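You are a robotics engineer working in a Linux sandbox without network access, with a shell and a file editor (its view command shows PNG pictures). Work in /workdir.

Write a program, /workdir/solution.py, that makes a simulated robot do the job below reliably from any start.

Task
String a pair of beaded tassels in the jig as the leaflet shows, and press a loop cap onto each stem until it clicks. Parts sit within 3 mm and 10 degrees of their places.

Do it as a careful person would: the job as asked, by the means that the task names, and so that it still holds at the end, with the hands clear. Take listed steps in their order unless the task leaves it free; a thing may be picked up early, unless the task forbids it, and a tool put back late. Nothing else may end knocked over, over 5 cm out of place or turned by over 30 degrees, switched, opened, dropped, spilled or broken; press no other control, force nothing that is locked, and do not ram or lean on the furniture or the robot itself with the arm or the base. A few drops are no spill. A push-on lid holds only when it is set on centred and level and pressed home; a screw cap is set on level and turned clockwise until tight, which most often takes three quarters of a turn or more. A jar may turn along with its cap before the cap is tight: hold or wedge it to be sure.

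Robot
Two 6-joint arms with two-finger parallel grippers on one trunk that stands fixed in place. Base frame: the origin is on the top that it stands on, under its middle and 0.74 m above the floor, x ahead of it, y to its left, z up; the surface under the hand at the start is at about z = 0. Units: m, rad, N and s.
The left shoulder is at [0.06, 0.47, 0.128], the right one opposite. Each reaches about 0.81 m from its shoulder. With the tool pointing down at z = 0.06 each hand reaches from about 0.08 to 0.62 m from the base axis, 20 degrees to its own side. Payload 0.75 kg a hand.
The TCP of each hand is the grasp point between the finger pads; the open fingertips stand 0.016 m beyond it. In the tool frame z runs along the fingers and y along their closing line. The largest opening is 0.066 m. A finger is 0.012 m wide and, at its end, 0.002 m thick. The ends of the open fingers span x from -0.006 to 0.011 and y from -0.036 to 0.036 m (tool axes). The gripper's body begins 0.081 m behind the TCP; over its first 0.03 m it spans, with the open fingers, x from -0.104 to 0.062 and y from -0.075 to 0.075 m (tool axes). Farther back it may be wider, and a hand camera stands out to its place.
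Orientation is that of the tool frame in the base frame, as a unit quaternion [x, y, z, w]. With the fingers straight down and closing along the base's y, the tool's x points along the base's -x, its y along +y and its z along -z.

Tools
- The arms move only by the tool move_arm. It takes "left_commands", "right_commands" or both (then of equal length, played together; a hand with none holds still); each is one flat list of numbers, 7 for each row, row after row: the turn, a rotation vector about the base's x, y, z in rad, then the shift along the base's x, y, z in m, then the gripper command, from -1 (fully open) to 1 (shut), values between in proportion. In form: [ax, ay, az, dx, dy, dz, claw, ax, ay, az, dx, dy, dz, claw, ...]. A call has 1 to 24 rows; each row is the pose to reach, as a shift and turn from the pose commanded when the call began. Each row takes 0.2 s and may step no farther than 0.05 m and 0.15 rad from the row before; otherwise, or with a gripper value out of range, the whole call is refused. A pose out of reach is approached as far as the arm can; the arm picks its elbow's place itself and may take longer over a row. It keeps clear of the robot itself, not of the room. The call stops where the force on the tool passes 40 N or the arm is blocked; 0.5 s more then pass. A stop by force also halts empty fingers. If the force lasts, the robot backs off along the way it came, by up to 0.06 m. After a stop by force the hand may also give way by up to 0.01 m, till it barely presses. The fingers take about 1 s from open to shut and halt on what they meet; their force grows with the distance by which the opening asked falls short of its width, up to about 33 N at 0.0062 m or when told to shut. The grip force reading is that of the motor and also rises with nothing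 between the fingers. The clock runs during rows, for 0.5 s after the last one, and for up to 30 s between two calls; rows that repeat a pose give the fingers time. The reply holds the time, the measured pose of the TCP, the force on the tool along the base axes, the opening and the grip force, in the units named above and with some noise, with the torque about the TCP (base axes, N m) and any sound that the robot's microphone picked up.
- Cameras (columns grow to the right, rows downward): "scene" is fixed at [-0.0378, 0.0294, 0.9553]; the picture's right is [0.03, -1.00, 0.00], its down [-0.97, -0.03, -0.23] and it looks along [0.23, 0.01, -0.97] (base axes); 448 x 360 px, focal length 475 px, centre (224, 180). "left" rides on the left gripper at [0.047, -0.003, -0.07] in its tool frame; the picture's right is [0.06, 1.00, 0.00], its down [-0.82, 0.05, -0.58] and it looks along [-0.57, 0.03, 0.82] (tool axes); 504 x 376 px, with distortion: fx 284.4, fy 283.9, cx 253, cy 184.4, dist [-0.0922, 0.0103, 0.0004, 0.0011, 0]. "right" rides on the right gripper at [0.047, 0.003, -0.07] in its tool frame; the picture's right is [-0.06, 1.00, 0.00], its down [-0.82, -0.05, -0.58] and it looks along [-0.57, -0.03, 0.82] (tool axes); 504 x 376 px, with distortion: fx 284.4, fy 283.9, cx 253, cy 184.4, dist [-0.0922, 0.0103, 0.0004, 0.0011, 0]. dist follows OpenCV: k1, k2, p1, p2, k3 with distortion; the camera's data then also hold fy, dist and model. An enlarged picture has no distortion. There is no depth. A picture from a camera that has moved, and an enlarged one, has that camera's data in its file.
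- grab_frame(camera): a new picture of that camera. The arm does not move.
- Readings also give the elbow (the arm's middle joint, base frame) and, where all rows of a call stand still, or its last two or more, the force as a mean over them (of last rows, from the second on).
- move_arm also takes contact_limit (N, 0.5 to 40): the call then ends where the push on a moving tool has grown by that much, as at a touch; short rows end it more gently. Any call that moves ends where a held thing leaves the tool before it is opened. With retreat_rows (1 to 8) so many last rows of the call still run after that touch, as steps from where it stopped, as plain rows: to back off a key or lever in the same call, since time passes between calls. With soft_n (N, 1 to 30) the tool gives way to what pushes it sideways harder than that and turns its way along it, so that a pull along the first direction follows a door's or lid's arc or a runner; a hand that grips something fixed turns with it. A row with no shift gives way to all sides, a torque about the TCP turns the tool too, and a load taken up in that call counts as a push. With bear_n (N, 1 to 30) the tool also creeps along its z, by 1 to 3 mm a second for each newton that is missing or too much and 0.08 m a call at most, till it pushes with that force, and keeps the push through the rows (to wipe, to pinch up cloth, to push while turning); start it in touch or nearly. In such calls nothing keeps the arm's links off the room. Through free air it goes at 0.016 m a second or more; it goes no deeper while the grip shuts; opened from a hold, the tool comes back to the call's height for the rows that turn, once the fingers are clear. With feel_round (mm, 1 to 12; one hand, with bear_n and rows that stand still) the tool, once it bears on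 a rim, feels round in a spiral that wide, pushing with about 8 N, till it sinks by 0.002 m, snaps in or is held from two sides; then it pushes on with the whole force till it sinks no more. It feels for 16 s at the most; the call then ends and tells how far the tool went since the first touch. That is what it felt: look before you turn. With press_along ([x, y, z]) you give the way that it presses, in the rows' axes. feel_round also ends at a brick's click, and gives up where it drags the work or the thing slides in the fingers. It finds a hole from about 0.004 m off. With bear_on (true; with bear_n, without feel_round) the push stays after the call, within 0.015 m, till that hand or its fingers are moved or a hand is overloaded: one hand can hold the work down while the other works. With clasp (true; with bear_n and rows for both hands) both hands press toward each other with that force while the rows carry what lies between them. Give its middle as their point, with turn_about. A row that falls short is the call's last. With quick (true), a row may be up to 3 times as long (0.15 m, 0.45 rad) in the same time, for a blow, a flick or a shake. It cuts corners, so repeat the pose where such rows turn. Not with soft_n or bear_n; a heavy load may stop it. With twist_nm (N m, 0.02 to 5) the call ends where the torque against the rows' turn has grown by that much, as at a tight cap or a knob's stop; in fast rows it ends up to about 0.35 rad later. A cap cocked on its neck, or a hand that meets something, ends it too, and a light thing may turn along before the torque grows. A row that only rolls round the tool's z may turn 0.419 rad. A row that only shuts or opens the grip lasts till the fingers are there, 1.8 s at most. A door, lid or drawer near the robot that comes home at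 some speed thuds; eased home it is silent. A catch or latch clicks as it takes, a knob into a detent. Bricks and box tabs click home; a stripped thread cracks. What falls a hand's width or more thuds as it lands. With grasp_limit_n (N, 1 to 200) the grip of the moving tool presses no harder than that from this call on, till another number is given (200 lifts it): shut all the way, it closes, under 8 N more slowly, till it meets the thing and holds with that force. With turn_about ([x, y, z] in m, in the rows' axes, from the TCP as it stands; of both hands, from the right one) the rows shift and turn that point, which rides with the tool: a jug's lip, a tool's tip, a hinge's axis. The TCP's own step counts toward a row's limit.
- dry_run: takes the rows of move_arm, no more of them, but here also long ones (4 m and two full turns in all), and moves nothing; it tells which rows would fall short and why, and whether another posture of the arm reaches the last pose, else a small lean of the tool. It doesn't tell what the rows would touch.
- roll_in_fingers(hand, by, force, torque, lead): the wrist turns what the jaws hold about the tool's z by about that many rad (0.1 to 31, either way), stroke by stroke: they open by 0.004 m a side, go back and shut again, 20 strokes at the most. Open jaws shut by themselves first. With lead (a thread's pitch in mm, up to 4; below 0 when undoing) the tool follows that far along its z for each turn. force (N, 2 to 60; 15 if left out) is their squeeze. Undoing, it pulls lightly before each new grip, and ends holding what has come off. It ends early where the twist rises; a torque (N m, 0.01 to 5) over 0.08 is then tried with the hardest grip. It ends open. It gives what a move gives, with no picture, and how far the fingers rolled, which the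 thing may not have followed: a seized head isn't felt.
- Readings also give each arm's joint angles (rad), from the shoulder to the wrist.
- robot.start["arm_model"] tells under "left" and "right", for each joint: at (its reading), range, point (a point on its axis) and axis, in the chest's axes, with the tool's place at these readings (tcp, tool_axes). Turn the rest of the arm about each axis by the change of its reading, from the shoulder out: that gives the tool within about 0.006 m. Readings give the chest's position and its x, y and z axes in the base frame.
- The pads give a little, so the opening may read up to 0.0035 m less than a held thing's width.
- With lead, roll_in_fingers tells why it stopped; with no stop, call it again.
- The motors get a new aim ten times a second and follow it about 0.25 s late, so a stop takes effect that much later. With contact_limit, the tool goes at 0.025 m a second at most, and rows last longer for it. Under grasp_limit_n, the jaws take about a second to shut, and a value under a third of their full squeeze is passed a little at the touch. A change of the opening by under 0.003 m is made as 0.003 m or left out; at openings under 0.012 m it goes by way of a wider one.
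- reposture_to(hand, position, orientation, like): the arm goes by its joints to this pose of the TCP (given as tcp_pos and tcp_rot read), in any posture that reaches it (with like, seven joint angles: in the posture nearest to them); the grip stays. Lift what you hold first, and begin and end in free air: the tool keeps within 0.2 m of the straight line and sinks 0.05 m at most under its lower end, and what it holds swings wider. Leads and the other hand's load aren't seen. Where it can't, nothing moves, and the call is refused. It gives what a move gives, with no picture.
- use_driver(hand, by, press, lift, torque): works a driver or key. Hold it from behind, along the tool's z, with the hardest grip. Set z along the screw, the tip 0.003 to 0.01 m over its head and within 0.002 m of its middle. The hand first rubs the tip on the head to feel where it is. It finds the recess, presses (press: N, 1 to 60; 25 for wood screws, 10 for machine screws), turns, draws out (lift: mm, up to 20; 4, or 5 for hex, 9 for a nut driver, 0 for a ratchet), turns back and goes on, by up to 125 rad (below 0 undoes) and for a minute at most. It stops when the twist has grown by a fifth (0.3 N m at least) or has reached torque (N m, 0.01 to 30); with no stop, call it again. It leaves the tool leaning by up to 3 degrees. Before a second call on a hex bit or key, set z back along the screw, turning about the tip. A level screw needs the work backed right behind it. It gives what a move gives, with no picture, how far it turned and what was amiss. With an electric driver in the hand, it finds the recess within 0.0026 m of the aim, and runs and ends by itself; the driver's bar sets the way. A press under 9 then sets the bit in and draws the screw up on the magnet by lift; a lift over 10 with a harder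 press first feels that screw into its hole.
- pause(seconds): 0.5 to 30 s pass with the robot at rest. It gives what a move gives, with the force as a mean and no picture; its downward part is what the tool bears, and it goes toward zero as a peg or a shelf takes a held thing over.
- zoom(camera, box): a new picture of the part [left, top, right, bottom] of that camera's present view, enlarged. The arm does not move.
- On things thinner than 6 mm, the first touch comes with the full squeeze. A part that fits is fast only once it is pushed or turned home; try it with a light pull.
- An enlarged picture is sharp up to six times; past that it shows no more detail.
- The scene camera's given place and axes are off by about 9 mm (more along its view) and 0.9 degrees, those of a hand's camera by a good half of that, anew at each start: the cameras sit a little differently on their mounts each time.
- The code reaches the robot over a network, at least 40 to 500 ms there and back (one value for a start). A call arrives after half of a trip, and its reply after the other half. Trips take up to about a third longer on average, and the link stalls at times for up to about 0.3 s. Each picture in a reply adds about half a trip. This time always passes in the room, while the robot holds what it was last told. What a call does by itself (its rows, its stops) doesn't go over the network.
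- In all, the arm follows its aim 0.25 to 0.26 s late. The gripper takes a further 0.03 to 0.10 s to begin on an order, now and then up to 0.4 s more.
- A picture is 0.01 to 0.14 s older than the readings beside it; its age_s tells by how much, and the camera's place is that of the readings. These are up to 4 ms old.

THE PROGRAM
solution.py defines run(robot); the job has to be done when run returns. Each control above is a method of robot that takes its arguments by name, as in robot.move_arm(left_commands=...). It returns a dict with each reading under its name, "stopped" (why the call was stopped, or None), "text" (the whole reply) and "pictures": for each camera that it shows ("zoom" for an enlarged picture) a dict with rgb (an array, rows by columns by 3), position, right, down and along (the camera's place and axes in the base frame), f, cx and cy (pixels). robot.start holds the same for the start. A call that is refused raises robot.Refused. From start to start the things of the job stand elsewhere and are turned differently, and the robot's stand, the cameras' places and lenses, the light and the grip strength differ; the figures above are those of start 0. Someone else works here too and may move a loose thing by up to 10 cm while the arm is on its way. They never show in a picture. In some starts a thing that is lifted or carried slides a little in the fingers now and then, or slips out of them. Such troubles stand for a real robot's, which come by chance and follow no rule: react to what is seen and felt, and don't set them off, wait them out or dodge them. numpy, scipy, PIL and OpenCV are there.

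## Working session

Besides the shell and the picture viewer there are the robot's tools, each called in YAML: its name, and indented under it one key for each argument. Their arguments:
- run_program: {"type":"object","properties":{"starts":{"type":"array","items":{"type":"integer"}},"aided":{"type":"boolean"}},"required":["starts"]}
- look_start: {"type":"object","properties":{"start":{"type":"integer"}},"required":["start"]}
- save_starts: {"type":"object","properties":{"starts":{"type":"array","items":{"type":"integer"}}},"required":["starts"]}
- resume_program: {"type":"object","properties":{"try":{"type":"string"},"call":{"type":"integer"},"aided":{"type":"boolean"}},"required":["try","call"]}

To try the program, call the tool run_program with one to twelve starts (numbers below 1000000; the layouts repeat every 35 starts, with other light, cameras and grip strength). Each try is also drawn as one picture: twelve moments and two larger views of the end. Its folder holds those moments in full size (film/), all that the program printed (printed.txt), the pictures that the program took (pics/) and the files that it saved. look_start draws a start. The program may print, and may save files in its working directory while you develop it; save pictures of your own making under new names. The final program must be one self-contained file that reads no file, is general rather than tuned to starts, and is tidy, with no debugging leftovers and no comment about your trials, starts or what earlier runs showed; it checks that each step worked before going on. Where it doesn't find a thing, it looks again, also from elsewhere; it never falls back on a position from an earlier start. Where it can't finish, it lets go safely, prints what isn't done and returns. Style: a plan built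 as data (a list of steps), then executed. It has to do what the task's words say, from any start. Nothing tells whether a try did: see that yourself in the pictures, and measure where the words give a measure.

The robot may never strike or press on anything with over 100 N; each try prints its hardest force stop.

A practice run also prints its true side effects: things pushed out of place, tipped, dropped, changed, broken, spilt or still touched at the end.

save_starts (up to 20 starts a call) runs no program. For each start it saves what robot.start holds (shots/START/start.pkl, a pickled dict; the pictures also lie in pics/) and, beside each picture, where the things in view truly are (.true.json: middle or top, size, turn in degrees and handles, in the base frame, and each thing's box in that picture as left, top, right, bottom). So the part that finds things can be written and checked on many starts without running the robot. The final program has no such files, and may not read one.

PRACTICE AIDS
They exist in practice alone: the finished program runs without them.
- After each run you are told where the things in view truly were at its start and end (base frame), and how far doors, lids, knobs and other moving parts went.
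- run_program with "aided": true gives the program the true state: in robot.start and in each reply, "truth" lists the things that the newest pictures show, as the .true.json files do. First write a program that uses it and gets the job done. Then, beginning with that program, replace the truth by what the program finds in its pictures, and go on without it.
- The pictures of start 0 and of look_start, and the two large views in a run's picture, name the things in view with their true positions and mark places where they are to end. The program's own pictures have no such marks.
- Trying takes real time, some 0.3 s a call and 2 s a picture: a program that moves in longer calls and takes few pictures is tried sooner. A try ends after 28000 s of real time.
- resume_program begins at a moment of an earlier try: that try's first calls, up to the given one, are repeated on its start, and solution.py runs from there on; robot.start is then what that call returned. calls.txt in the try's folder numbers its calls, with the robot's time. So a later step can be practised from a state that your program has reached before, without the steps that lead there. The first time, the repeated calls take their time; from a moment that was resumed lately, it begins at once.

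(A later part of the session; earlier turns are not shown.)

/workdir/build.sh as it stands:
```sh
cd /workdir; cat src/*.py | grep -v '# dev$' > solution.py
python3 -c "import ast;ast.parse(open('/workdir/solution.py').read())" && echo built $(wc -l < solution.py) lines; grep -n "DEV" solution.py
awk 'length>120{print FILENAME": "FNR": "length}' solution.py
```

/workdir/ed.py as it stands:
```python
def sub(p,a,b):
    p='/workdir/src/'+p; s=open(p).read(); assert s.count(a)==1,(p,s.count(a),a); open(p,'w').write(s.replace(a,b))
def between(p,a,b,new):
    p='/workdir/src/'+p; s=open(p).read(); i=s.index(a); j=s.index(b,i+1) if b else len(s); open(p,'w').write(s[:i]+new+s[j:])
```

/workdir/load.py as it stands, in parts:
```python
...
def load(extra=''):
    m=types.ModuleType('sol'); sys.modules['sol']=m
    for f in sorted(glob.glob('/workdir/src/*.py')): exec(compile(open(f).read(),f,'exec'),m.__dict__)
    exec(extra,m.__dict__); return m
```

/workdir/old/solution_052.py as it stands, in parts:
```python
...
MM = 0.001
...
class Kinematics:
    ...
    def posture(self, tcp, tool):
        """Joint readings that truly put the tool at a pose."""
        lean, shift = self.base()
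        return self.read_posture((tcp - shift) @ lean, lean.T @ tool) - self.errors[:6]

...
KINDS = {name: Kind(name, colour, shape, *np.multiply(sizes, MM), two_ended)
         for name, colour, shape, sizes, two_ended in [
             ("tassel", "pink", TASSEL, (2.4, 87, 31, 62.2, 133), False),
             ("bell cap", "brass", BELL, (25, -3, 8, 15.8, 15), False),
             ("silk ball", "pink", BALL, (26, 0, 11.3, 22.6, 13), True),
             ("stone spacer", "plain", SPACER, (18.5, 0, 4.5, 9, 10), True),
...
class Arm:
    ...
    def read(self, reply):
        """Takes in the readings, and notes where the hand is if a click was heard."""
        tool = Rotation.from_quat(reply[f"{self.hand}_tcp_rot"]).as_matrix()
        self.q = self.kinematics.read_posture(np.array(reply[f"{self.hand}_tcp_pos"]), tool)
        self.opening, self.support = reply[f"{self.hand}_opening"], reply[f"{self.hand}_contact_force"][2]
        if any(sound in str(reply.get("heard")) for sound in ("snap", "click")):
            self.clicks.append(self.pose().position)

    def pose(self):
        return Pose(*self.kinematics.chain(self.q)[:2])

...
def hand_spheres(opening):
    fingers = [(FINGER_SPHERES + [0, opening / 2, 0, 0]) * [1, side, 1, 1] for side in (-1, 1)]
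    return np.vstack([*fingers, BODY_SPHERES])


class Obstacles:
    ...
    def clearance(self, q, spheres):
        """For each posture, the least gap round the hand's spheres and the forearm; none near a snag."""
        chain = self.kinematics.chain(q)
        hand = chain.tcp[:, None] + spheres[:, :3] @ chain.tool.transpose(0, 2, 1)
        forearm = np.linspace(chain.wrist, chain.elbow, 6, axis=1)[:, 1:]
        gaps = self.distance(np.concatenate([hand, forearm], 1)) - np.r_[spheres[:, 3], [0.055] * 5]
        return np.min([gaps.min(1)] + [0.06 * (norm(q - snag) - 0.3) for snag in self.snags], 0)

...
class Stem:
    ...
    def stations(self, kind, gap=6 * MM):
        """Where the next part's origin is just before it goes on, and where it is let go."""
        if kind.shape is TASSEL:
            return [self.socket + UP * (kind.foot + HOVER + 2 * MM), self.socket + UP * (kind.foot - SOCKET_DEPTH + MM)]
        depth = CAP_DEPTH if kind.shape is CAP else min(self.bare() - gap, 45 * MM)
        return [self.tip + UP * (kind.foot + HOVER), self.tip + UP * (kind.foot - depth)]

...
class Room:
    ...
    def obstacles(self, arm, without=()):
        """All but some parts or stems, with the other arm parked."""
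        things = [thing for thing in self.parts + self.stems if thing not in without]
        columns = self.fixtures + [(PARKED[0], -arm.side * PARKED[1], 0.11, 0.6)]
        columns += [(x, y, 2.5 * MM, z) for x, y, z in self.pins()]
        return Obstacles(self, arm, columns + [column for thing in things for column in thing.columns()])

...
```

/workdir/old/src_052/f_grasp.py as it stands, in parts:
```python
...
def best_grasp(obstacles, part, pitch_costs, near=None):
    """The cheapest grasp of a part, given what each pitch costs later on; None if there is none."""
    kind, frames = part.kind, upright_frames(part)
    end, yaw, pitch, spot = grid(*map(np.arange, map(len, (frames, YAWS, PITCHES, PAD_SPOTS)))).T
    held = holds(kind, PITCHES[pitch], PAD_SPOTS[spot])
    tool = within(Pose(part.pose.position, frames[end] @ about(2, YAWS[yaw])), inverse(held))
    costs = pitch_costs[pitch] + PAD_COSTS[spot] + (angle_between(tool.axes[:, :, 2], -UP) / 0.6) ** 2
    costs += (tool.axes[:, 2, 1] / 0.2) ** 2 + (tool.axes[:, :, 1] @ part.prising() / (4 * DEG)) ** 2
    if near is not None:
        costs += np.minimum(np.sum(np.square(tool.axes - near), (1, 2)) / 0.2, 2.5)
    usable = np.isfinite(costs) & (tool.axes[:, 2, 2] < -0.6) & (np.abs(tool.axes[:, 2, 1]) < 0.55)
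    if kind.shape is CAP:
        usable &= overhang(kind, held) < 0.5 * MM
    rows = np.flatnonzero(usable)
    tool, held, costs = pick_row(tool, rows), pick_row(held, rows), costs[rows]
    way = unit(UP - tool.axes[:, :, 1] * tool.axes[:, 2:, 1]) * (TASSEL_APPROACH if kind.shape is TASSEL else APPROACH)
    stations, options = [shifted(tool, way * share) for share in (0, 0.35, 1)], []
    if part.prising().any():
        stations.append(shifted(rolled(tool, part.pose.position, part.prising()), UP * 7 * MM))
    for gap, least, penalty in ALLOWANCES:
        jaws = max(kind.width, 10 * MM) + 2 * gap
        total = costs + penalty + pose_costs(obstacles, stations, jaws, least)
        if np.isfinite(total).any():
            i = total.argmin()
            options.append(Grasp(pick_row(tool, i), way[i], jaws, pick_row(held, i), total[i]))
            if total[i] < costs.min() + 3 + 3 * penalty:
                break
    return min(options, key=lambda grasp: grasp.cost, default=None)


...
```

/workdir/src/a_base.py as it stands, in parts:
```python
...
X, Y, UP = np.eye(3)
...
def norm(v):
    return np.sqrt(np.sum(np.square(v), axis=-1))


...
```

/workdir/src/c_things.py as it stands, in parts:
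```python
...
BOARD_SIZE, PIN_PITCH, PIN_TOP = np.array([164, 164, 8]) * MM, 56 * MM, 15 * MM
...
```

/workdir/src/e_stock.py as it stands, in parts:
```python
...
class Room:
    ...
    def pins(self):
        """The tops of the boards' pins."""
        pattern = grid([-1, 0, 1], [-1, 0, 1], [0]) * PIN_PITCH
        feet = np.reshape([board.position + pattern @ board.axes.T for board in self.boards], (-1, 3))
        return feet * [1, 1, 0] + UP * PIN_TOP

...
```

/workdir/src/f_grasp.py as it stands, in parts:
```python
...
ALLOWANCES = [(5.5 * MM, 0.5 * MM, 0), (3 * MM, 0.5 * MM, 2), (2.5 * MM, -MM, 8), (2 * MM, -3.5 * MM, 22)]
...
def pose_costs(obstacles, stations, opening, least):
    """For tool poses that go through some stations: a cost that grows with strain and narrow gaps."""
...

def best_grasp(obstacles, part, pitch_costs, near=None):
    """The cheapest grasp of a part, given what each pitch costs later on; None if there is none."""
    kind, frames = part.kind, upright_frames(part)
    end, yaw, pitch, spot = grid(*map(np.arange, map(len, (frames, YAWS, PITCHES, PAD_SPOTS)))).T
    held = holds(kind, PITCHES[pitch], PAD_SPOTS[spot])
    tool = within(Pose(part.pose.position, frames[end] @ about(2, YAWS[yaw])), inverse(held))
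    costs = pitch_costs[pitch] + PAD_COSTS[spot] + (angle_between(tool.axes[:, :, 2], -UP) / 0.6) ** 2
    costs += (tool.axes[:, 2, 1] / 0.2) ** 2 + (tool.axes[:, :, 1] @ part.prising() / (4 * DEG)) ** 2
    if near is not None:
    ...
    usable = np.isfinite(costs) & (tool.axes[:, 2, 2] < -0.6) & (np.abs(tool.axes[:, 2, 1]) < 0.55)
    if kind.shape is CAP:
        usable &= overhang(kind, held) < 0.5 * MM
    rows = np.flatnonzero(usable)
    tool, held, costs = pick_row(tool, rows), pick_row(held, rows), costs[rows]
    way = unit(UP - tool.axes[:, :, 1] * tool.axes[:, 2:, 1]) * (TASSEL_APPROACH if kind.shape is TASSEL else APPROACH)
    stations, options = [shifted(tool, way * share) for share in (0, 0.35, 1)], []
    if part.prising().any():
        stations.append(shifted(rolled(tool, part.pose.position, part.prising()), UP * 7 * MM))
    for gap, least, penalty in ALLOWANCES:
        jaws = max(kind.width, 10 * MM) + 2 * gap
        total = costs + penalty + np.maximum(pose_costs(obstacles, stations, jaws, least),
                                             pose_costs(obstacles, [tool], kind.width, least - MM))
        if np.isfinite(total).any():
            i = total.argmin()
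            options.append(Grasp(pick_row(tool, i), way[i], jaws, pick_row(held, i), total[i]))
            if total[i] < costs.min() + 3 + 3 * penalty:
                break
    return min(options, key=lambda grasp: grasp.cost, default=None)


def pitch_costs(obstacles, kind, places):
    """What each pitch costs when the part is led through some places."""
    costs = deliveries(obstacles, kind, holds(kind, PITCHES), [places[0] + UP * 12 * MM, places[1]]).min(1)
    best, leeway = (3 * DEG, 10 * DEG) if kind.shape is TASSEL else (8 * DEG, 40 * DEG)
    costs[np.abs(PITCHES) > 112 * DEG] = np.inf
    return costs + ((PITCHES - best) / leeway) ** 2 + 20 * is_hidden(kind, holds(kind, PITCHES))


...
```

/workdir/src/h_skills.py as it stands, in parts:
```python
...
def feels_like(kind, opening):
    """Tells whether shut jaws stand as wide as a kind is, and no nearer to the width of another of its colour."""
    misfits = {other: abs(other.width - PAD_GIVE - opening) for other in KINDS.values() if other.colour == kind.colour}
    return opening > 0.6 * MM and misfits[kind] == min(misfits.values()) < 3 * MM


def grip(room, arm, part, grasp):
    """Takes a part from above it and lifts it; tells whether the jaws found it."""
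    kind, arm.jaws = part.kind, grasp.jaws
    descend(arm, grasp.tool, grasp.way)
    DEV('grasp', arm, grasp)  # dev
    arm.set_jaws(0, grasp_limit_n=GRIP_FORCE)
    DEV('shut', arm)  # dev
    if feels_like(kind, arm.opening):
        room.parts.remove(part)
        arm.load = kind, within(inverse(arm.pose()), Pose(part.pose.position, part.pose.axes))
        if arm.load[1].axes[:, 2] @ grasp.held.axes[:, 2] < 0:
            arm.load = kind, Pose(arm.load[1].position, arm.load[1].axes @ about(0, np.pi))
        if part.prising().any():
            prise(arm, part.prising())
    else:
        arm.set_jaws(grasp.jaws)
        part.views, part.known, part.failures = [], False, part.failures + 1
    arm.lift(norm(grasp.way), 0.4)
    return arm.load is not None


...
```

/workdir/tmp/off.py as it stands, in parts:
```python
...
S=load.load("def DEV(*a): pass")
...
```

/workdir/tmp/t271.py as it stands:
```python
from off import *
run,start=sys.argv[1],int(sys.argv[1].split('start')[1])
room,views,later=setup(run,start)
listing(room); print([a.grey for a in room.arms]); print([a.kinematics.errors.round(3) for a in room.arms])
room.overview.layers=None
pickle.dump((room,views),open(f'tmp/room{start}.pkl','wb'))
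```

```bash
cd /workdir; export PYTHONPATH=.:tmp:$PYTHONPATH; cat > tmp/e.py <<'E'
import ed
ed.sub('f_grasp.py','''        total = costs + penalty + np.maximum(pose_costs(obstacles, stations, jaws, least),
                                             pose_costs(obstacles, [tool], kind.width, least - MM))
''','''        total = costs + penalty + pose_costs(obstacles, stations, jaws, least)
''')
ed.sub('f_grasp.py','''UP * 7 * MM))
    for gap, least, penalty in ALLOWANCES:
''','''UP * 7 * MM))
    else:
        # The shutting jaws should not catch a pin along with the part.
        shut = obstacles.clearance(obstacles.kinematics.posture(*tool), hand_spheres(kind.width))
        costs = costs + 15 * np.clip(-shut / (2 * MM), 0, 1)
    for gap, least, penalty in ALLOWANCES:
''')
ed.sub('h_skills.py','''    if feels_like(kind, arm.opening):
''','''    alone = arm.opening < kind.width + (0.3 + part.failures) * MM
    if alone and feels_like(kind, arm.opening):
''')
ed.sub('h_skills.py','''"""Takes a part from above it and lifts it; tells whether the jaws found it."""''','''"""Takes a part from above it and lifts it; tells whether the jaws found it, and nothing besides."""''')
E
python3 tmp/e.py; cat > tmp/t275c.py <<'E'
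from off import *
import types
old=types.ModuleType('old'); exec(open('old/solution_052.py').read(),old.__dict__)
room,views=pickle.load(open('tmp/room275.pkl','rb'))
src=open('old/src_052/f_grasp.py').read(); ns=dict(S.__dict__); exec(src,ns)
for part in room.parts:
    k=S.KINDS[part.kind.name]; part.kind=k
for part in room.parts:
    k=part.kind
    if k.name=='spare bead': continue
    stem=room.stems[0 if part.pose.position[1]>0 else 1]; arm=stem.arm
    stem.strung=[] if k.name=='tassel' else [S.KINDS['tassel']]
    pc=S.pitch_costs(room.obstacles(arm,[stem,part]),k,stem.stations(k))
    out=[]
    for fn in (ns['best_grasp'],S.best_grasp):
        t=time.time(); g=fn(room.obstacles(arm,[part]),part,pc)
        out.append(g and f'cost {g.cost:.1f} jaws {g.jaws*1e3:.0f} y {np.round(g.tool.axes[:,1],2)} {time.time()-t:.1f}s')
    print(k.name,np.round(part.pose.position*1e3),'off',np.round(part.off_pin[:2]*1e3),*out,sep=' | ')
E
(python3 tmp/t271.py 053_start271 > tmp/o1.txt 2>&1 &); python3 tmp/t275c.py; sleep 45; cat tmp/o1.txt
```

```text
silk ball | [ 206. -151.   16.] | off | [  9. -23.] | cost 1.5 jaws 37 y [-0.84  0.55  0.  ] 1.7s | cost 1.5 jaws 37 y [-0.84  0.55  0.  ] 2.5s
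silk ball | [305. 262.  15.] | off | [1. 1.] | cost 1.5 jaws 37 y [ 0.77 -0.64 -0.01] 1.4s | cost 1.5 jaws 37 y [ 0.77 -0.64 -0.01] 2.3s
tassel | [304. 318.  37.] | off | [0. 1.] | cost 0.2 jaws 21 y [-0.6  0.8 -0. ] 2.1s | cost 0.2 jaws 21 y [-0.6  0.8 -0. ] 2.1s
tassel | [ 306. -242.   37.] | off | [1. 1.] | cost 0.3 jaws 21 y [-0.61 -0.79  0.  ] 1.6s | cost 0.3 jaws 21 y [-0.61 -0.79  0.  ] 2.4s
bell cap | [ 250. -241.   14.] | off | [1. 0.] | cost 7.7 jaws 36 y [-0.56 -0.83 -0.02] 2.0s | cost 7.7 jaws 36 y [-0.56 -0.83 -0.02] 2.1s
bell cap | [184. 243.  11.] | off | [ -8. -17.] | cost 25.0 jaws 29 y [-0.84  0.55 -0.  ] 2.7s | cost 36.1 jaws 29 y [ 0.84 -0.55  0.  ] 3.4s
stone spacer | [238. 263.  12.] | off | [-10.   3.] | cost 5.0 jaws 30 y [1.   0.02 0.  ] 1.5s | cost 6.5 jaws 30 y [ 0.52 -0.85 -0.03] 1.8s
stone spacer | [ 309. -131.   11.] | off | [1. 1.] | cost 7.4 jaws 30 y [-0.02  1.   -0.  ] 2.0s | cost 7.4 jaws 30 y [-0.02  1.   -0.  ] 1.4s
stone spacer | [265. -71.   3.] | off | [12. 58.] | cost 6.7 jaws 30 y [0.73 0.68 0.  ] 1.0s | cost 6.7 jaws 30 y [0.73 0.68 0.  ] 1.4s
pearl | [ 88. 286.   6.] | off | [-104.   25.] | cost 2.0 jaws 28 y [ 0.56  0.83 -0.  ] 0.7s | cost 2.0 jaws 28 y [ 0.56  0.83 -0.  ] 1.2s
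pearl | [ 194. -240.   14.] | off | [0. 0.] | cost 2.0 jaws 28 y [-0.43 -0.9  -0.  ] 1.0s | cost 2.0 jaws 28 y [-0.43 -0.9  -0.  ] 1.3s
loop cap | [ 276. -190.   13.] | off | [25. -5.] | cost 4.4 jaws 24 y [-0.94 -0.35  0.  ] 0.4s | cost 4.4 jaws 24 y [-0.94 -0.35  0.  ] 0.4s
drum bead | [192. 317.  18.] | off | [1. 1.] | cost 0.8 jaws 32 y [0.55 0.84 0.01] 1.0s | cost 0.8 jaws 32 y [0.55 0.84 0.01] 1.4s
drum bead | [ 316. -193.   19.] | off | [ 9. -6.] | cost 0.9 jaws 32 y [-0.8  -0.6   0.03] 0.8s | cost 0.9 jaws 32 y [-0.8  -0.6   0.03] 1.1s
loop cap | [212. 360.   5.] | off | [21. 43.] | cost 17.8 jaws 18 y [0.46 0.85 0.26] 0.3s | cost 17.8 jaws 18 y [0.46 0.85 0.26] 0.4s
stone spacer | [ 435. -165.    9.] | off | [128.  22.] | None | None
pearl | [341. 186.   6.] | off | [ 36. -18.] | cost 9.9 jaws 28 y [0.66 0.75 0.  ] 0.7s | cost 13.9 jaws 28 y [0.66 0.75 0.  ] 0.9s
stone spacer | [205. -40.  18.] | off | [ 9. 88.] | cost 34.1 jaws 22 y [ 0.87 -0.27  0.42] 0.8s | cost 49.1 jaws 22 y [ 0.87 -0.27  0.42] 1.1s
stone spacer | [255. -38.  17.] | off | [ 3. 91.] | cost 35.1 jaws 22 y [ 0.85  0.32 -0.42] 0.9s | cost 50.1 jaws 22 y [ 0.85  0.32 -0.42] 1.4s
agree [np.int64(1906), np.int64(1092)]
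   silk ball [383. 218.   7.] sure 1.00 {'tassel': np.float64(0.22), 'silk ball': np.float64(0.56)}
   silk ball [ 224. -225.   15.] sure 1.00 {'tassel': np.float64(0.14), 'silk ball': np.float64(0.58)}
   tassel [312. 268.  37.] sure 1.00 {'tassel': np.float64(0.48), 'silk ball': np.float64(0.37)}
   tassel [ 313. -276.   37.] sure 1.00 {'tassel': np.float64(0.48), 'silk ball': np.float64(0.34)}
   bell cap [ 268. -312.    9.] sure 1.00 {'bell cap': np.float64(0.48), 'loop cap': np.float64(0.22)}
   bell cap [285. 210.  14.] sure 1.00 {'bell cap': np.float64(0.51), 'loop cap': np.float64(0.24)}
   spare bead [257. 155.  16.] sure 1.00 {'spare bead': np.float64(0.52)}
   stone spacer [202. 224.  11.] sure 1.00 {'stone spacer': np.float64(0.46), 'pearl': np.float64(0.33)}
   stone spacer [ 200. -164.   11.] sure 1.00 {'stone spacer': np.float64(0.47), 'pearl': np.float64(0.33)}
   stone spacer [ 313. -164.   12.] sure 1.00 {'stone spacer': np.float64(0.51), 'pearl': np.float64(0.37)}
   stone spacer [265. 304.   2.] sure 0.93 {'stone spacer': np.float64(0.37), 'pearl': np.float64(0.35)}
   pearl [ 144. -205.    5.] sure 0.92 {'stone spacer': np.float64(0.3), 'pearl': np.float64(0.37)}
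   loop cap [ 237. -266.   13.] sure 0.92 {'bell cap': np.float64(0.18), 'loop cap': np.float64(0.37)}
   pearl [164. 247.   5.] sure 0.83 {'stone spacer': np.float64(0.3), 'pearl': np.float64(0.33)}
   spare bead [ 260. -163.   18.] sure 0.82 {'spare bead': np.float64(0.33)}
   drum bead [ 312. -219.   19.] sure 0.78 {'drum bead': np.float64(0.31)}
   stone spacer [ 451. -148.    8.] sure 0.73 {'stone spacer': np.float64(0.38), 'pearl': np.float64(0.2)}
   loop cap [216. 121.   7.] sure 0.71 {'bell cap': np.float64(0.19), 'loop cap': np.float64(0.3)}
   drum bead [215. 281.  15.] sure 0.64 {'drum bead': np.float64(0.26)}
   stone spacer [294. -56.   7.] sure 0.60 {'stone spacer': np.float64(0.3), 'pearl': np.float64(0.17)}
   stone spacer [385. 239.   6.] sure 0.47 {'stone spacer': np.float64(0.24), 'pearl': np.float64(0.18)}
   stone spacer [ 162. -433.    4.] sure 0.47 {'stone spacer': np.float64(0.28), 'pearl': np.float64(0.25)}
   pearl [ 103. -372.    4.] sure 0.45 {'stone spacer': np.float64(0.21), 'pearl': np.float64(0.26)}
[array([146., 136., 121.]), array([139., 138., 128.])]
[array([ 0.011, -0.009, -0.01 , -0.091, -0.029, -0.043,  0.012,  0.013,
       -0.011, -0.006,  0.002, -0.   , -0.002,  0.003, -0.001, -0.   ,
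       -0.003,  0.005]), array([ 0.017, -0.004,  0.003, -0.083,  0.024, -0.008,  0.004,  0.   ,
       -0.006,  0.01 , -0.002, -0.   ,  0.004,  0.002,  0.003, -0.004,
       -0.01 ,  0.009])]
```

```bash
cd /workdir; export PYTHONPATH=.:tmp:$PYTHONPATH; cat > tmp/e.py <<'E'
import ed
ed.sub('f_grasp.py','''        # The shutting jaws should not catch a pin along with the part.
        shut = obstacles.clearance(obstacles.kinematics.posture(*tool), hand_spheres(kind.width))
        costs = costs + 15 * np.clip(-shut / (2 * MM), 0, 1)
''','''        costs = costs + pinching_costs(tool, kind.width, obstacles.room.pins())
''')
ed.sub('f_grasp.py','''def best_grasp(''','''def pinching_costs(tools, width, pins):
    """For tool poses: a cost for jaws that would catch a pin of the board as they shut to a width."""
    spheres = hand_spheres(width)
    points = tools.position[:, None] + spheres[:, :3] @ tools.axes.transpose(0, 2, 1)
    gaps = np.min([norm((points - pin)[..., :2]) for pin in [UP, *pins]], 0) - spheres[:, 3]
    gaps = np.where(points[..., 2] - spheres[:, 3] < PIN_TOP, gaps, np.inf).min(1)
    return 15 * np.clip((4 * MM - gaps) / (4 * MM), 0, 1)


def best_grasp(''')
E
python3 tmp/e.py; sed -i 's/for pin in \[UP, \*pins\]\], 0)/for pin in pins], 0, initial=1)/' src/f_grasp.py; grep -n "initial=1" src/f_grasp.py; python3 -c "
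import numpy as np; print(np.min([],0,initial=1))"; python3 tmp/t275c.py
```

```text
102:    gaps = np.min([norm((points - pin)[..., :2]) for pin in pins], 0, initial=1) - spheres[:, 3]
1.0
silk ball | [ 206. -151.   16.] | off | [  9. -23.] | cost 1.5 jaws 37 y [-0.84  0.55  0.  ] 1.5s | cost 1.5 jaws 37 y [-0.84  0.55  0.  ] 1.0s
silk ball | [305. 262.  15.] | off | [1. 1.] | cost 1.5 jaws 37 y [ 0.77 -0.64 -0.01] 0.6s | cost 1.5 jaws 37 y [ 0.77 -0.64 -0.01] 0.8s
tassel | [304. 318.  37.] | off | [0. 1.] | cost 0.2 jaws 21 y [-0.6  0.8 -0. ] 1.2s | cost 0.2 jaws 21 y [-0.6  0.8 -0. ] 1.4s
tassel | [ 306. -242.   37.] | off | [1. 1.] | cost 0.3 jaws 21 y [-0.61 -0.79  0.  ] 1.1s | cost 0.3 jaws 21 y [-0.61 -0.79  0.  ] 1.3s
bell cap | [ 250. -241.   14.] | off | [1. 0.] | cost 7.7 jaws 36 y [-0.56 -0.83 -0.02] 1.4s | cost 7.7 jaws 36 y [-0.56 -0.83 -0.02] 1.6s
bell cap | [184. 243.  11.] | off | [ -8. -17.] | cost 25.0 jaws 29 y [-0.84  0.55 -0.  ] 2.1s | cost 25.0 jaws 29 y [-0.84  0.55 -0.  ] 2.2s
stone spacer | [238. 263.  12.] | off | [-10.   3.] | cost 5.0 jaws 30 y [1.   0.02 0.  ] 1.0s | cost 6.5 jaws 30 y [-0.02  1.    0.04] 1.8s
stone spacer | [ 309. -131.   11.] | off | [1. 1.] | cost 7.4 jaws 30 y [-0.02  1.   -0.  ] 2.3s | cost 7.4 jaws 30 y [-0.02  1.   -0.  ] 2.6s
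stone spacer | [265. -71.   3.] | off | [12. 58.] | cost 6.7 jaws 30 y [0.73 0.68 0.  ] 1.3s | cost 6.7 jaws 30 y [0.73 0.68 0.  ] 1.7s
pearl | [ 88. 286.   6.] | off | [-104.   25.] | cost 2.0 jaws 28 y [ 0.56  0.83 -0.  ] 1.0s | cost 2.0 jaws 28 y [ 0.56  0.83 -0.  ] 1.1s
pearl | [ 194. -240.   14.] | off | [0. 0.] | cost 2.0 jaws 28 y [-0.43 -0.9  -0.  ] 1.2s | cost 2.0 jaws 28 y [-0.43 -0.9  -0.  ] 1.3s
loop cap | [ 276. -190.   13.] | off | [25. -5.] | cost 4.4 jaws 24 y [-0.94 -0.35  0.  ] 0.6s | cost 4.4 jaws 24 y [-0.94 -0.35  0.  ] 0.7s
drum bead | [192. 317.  18.] | off | [1. 1.] | cost 0.8 jaws 32 y [0.55 0.84 0.01] 1.4s | cost 0.8 jaws 32 y [0.55 0.84 0.01] 1.5s
drum bead | [ 316. -193.   19.] | off | [ 9. -6.] | cost 0.9 jaws 32 y [-0.8  -0.6   0.03] 0.9s | cost 0.9 jaws 32 y [-0.8  -0.6   0.03] 1.3s
loop cap | [212. 360.   5.] | off | [21. 43.] | cost 17.8 jaws 18 y [0.46 0.85 0.26] 0.4s | cost 17.8 jaws 18 y [0.46 0.85 0.26] 0.5s
stone spacer | [ 435. -165.    9.] | off | [128.  22.] | None | None
pearl | [341. 186.   6.] | off | [ 36. -18.] | cost 9.9 jaws 28 y [0.66 0.75 0.  ] 0.9s | cost 9.9 jaws 28 y [0.66 0.75 0.  ] 0.9s
stone spacer | [205. -40.  18.] | off | [ 9. 88.] | cost 34.1 jaws 22 y [ 0.87 -0.27  0.42] 1.1s | cost 34.1 jaws 22 y [ 0.87 -0.27  0.42] 1.1s
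stone spacer | [255. -38.  17.] | off | [ 3. 91.] | cost 35.1 jaws 22 y [ 0.85  0.32 -0.42] 0.9s | cost 35.1 jaws 22 y [ 0.85  0.32 -0.42] 1.0s
```

```bash
cd /workdir; sh build.sh; cp -r src old/src_056; cp solution.py old/solution_056.py; python3 -m pyflakes solution.py 2>&1 | head
```

```text
built 2177 lines
python3.13: No module named pyflakes
```

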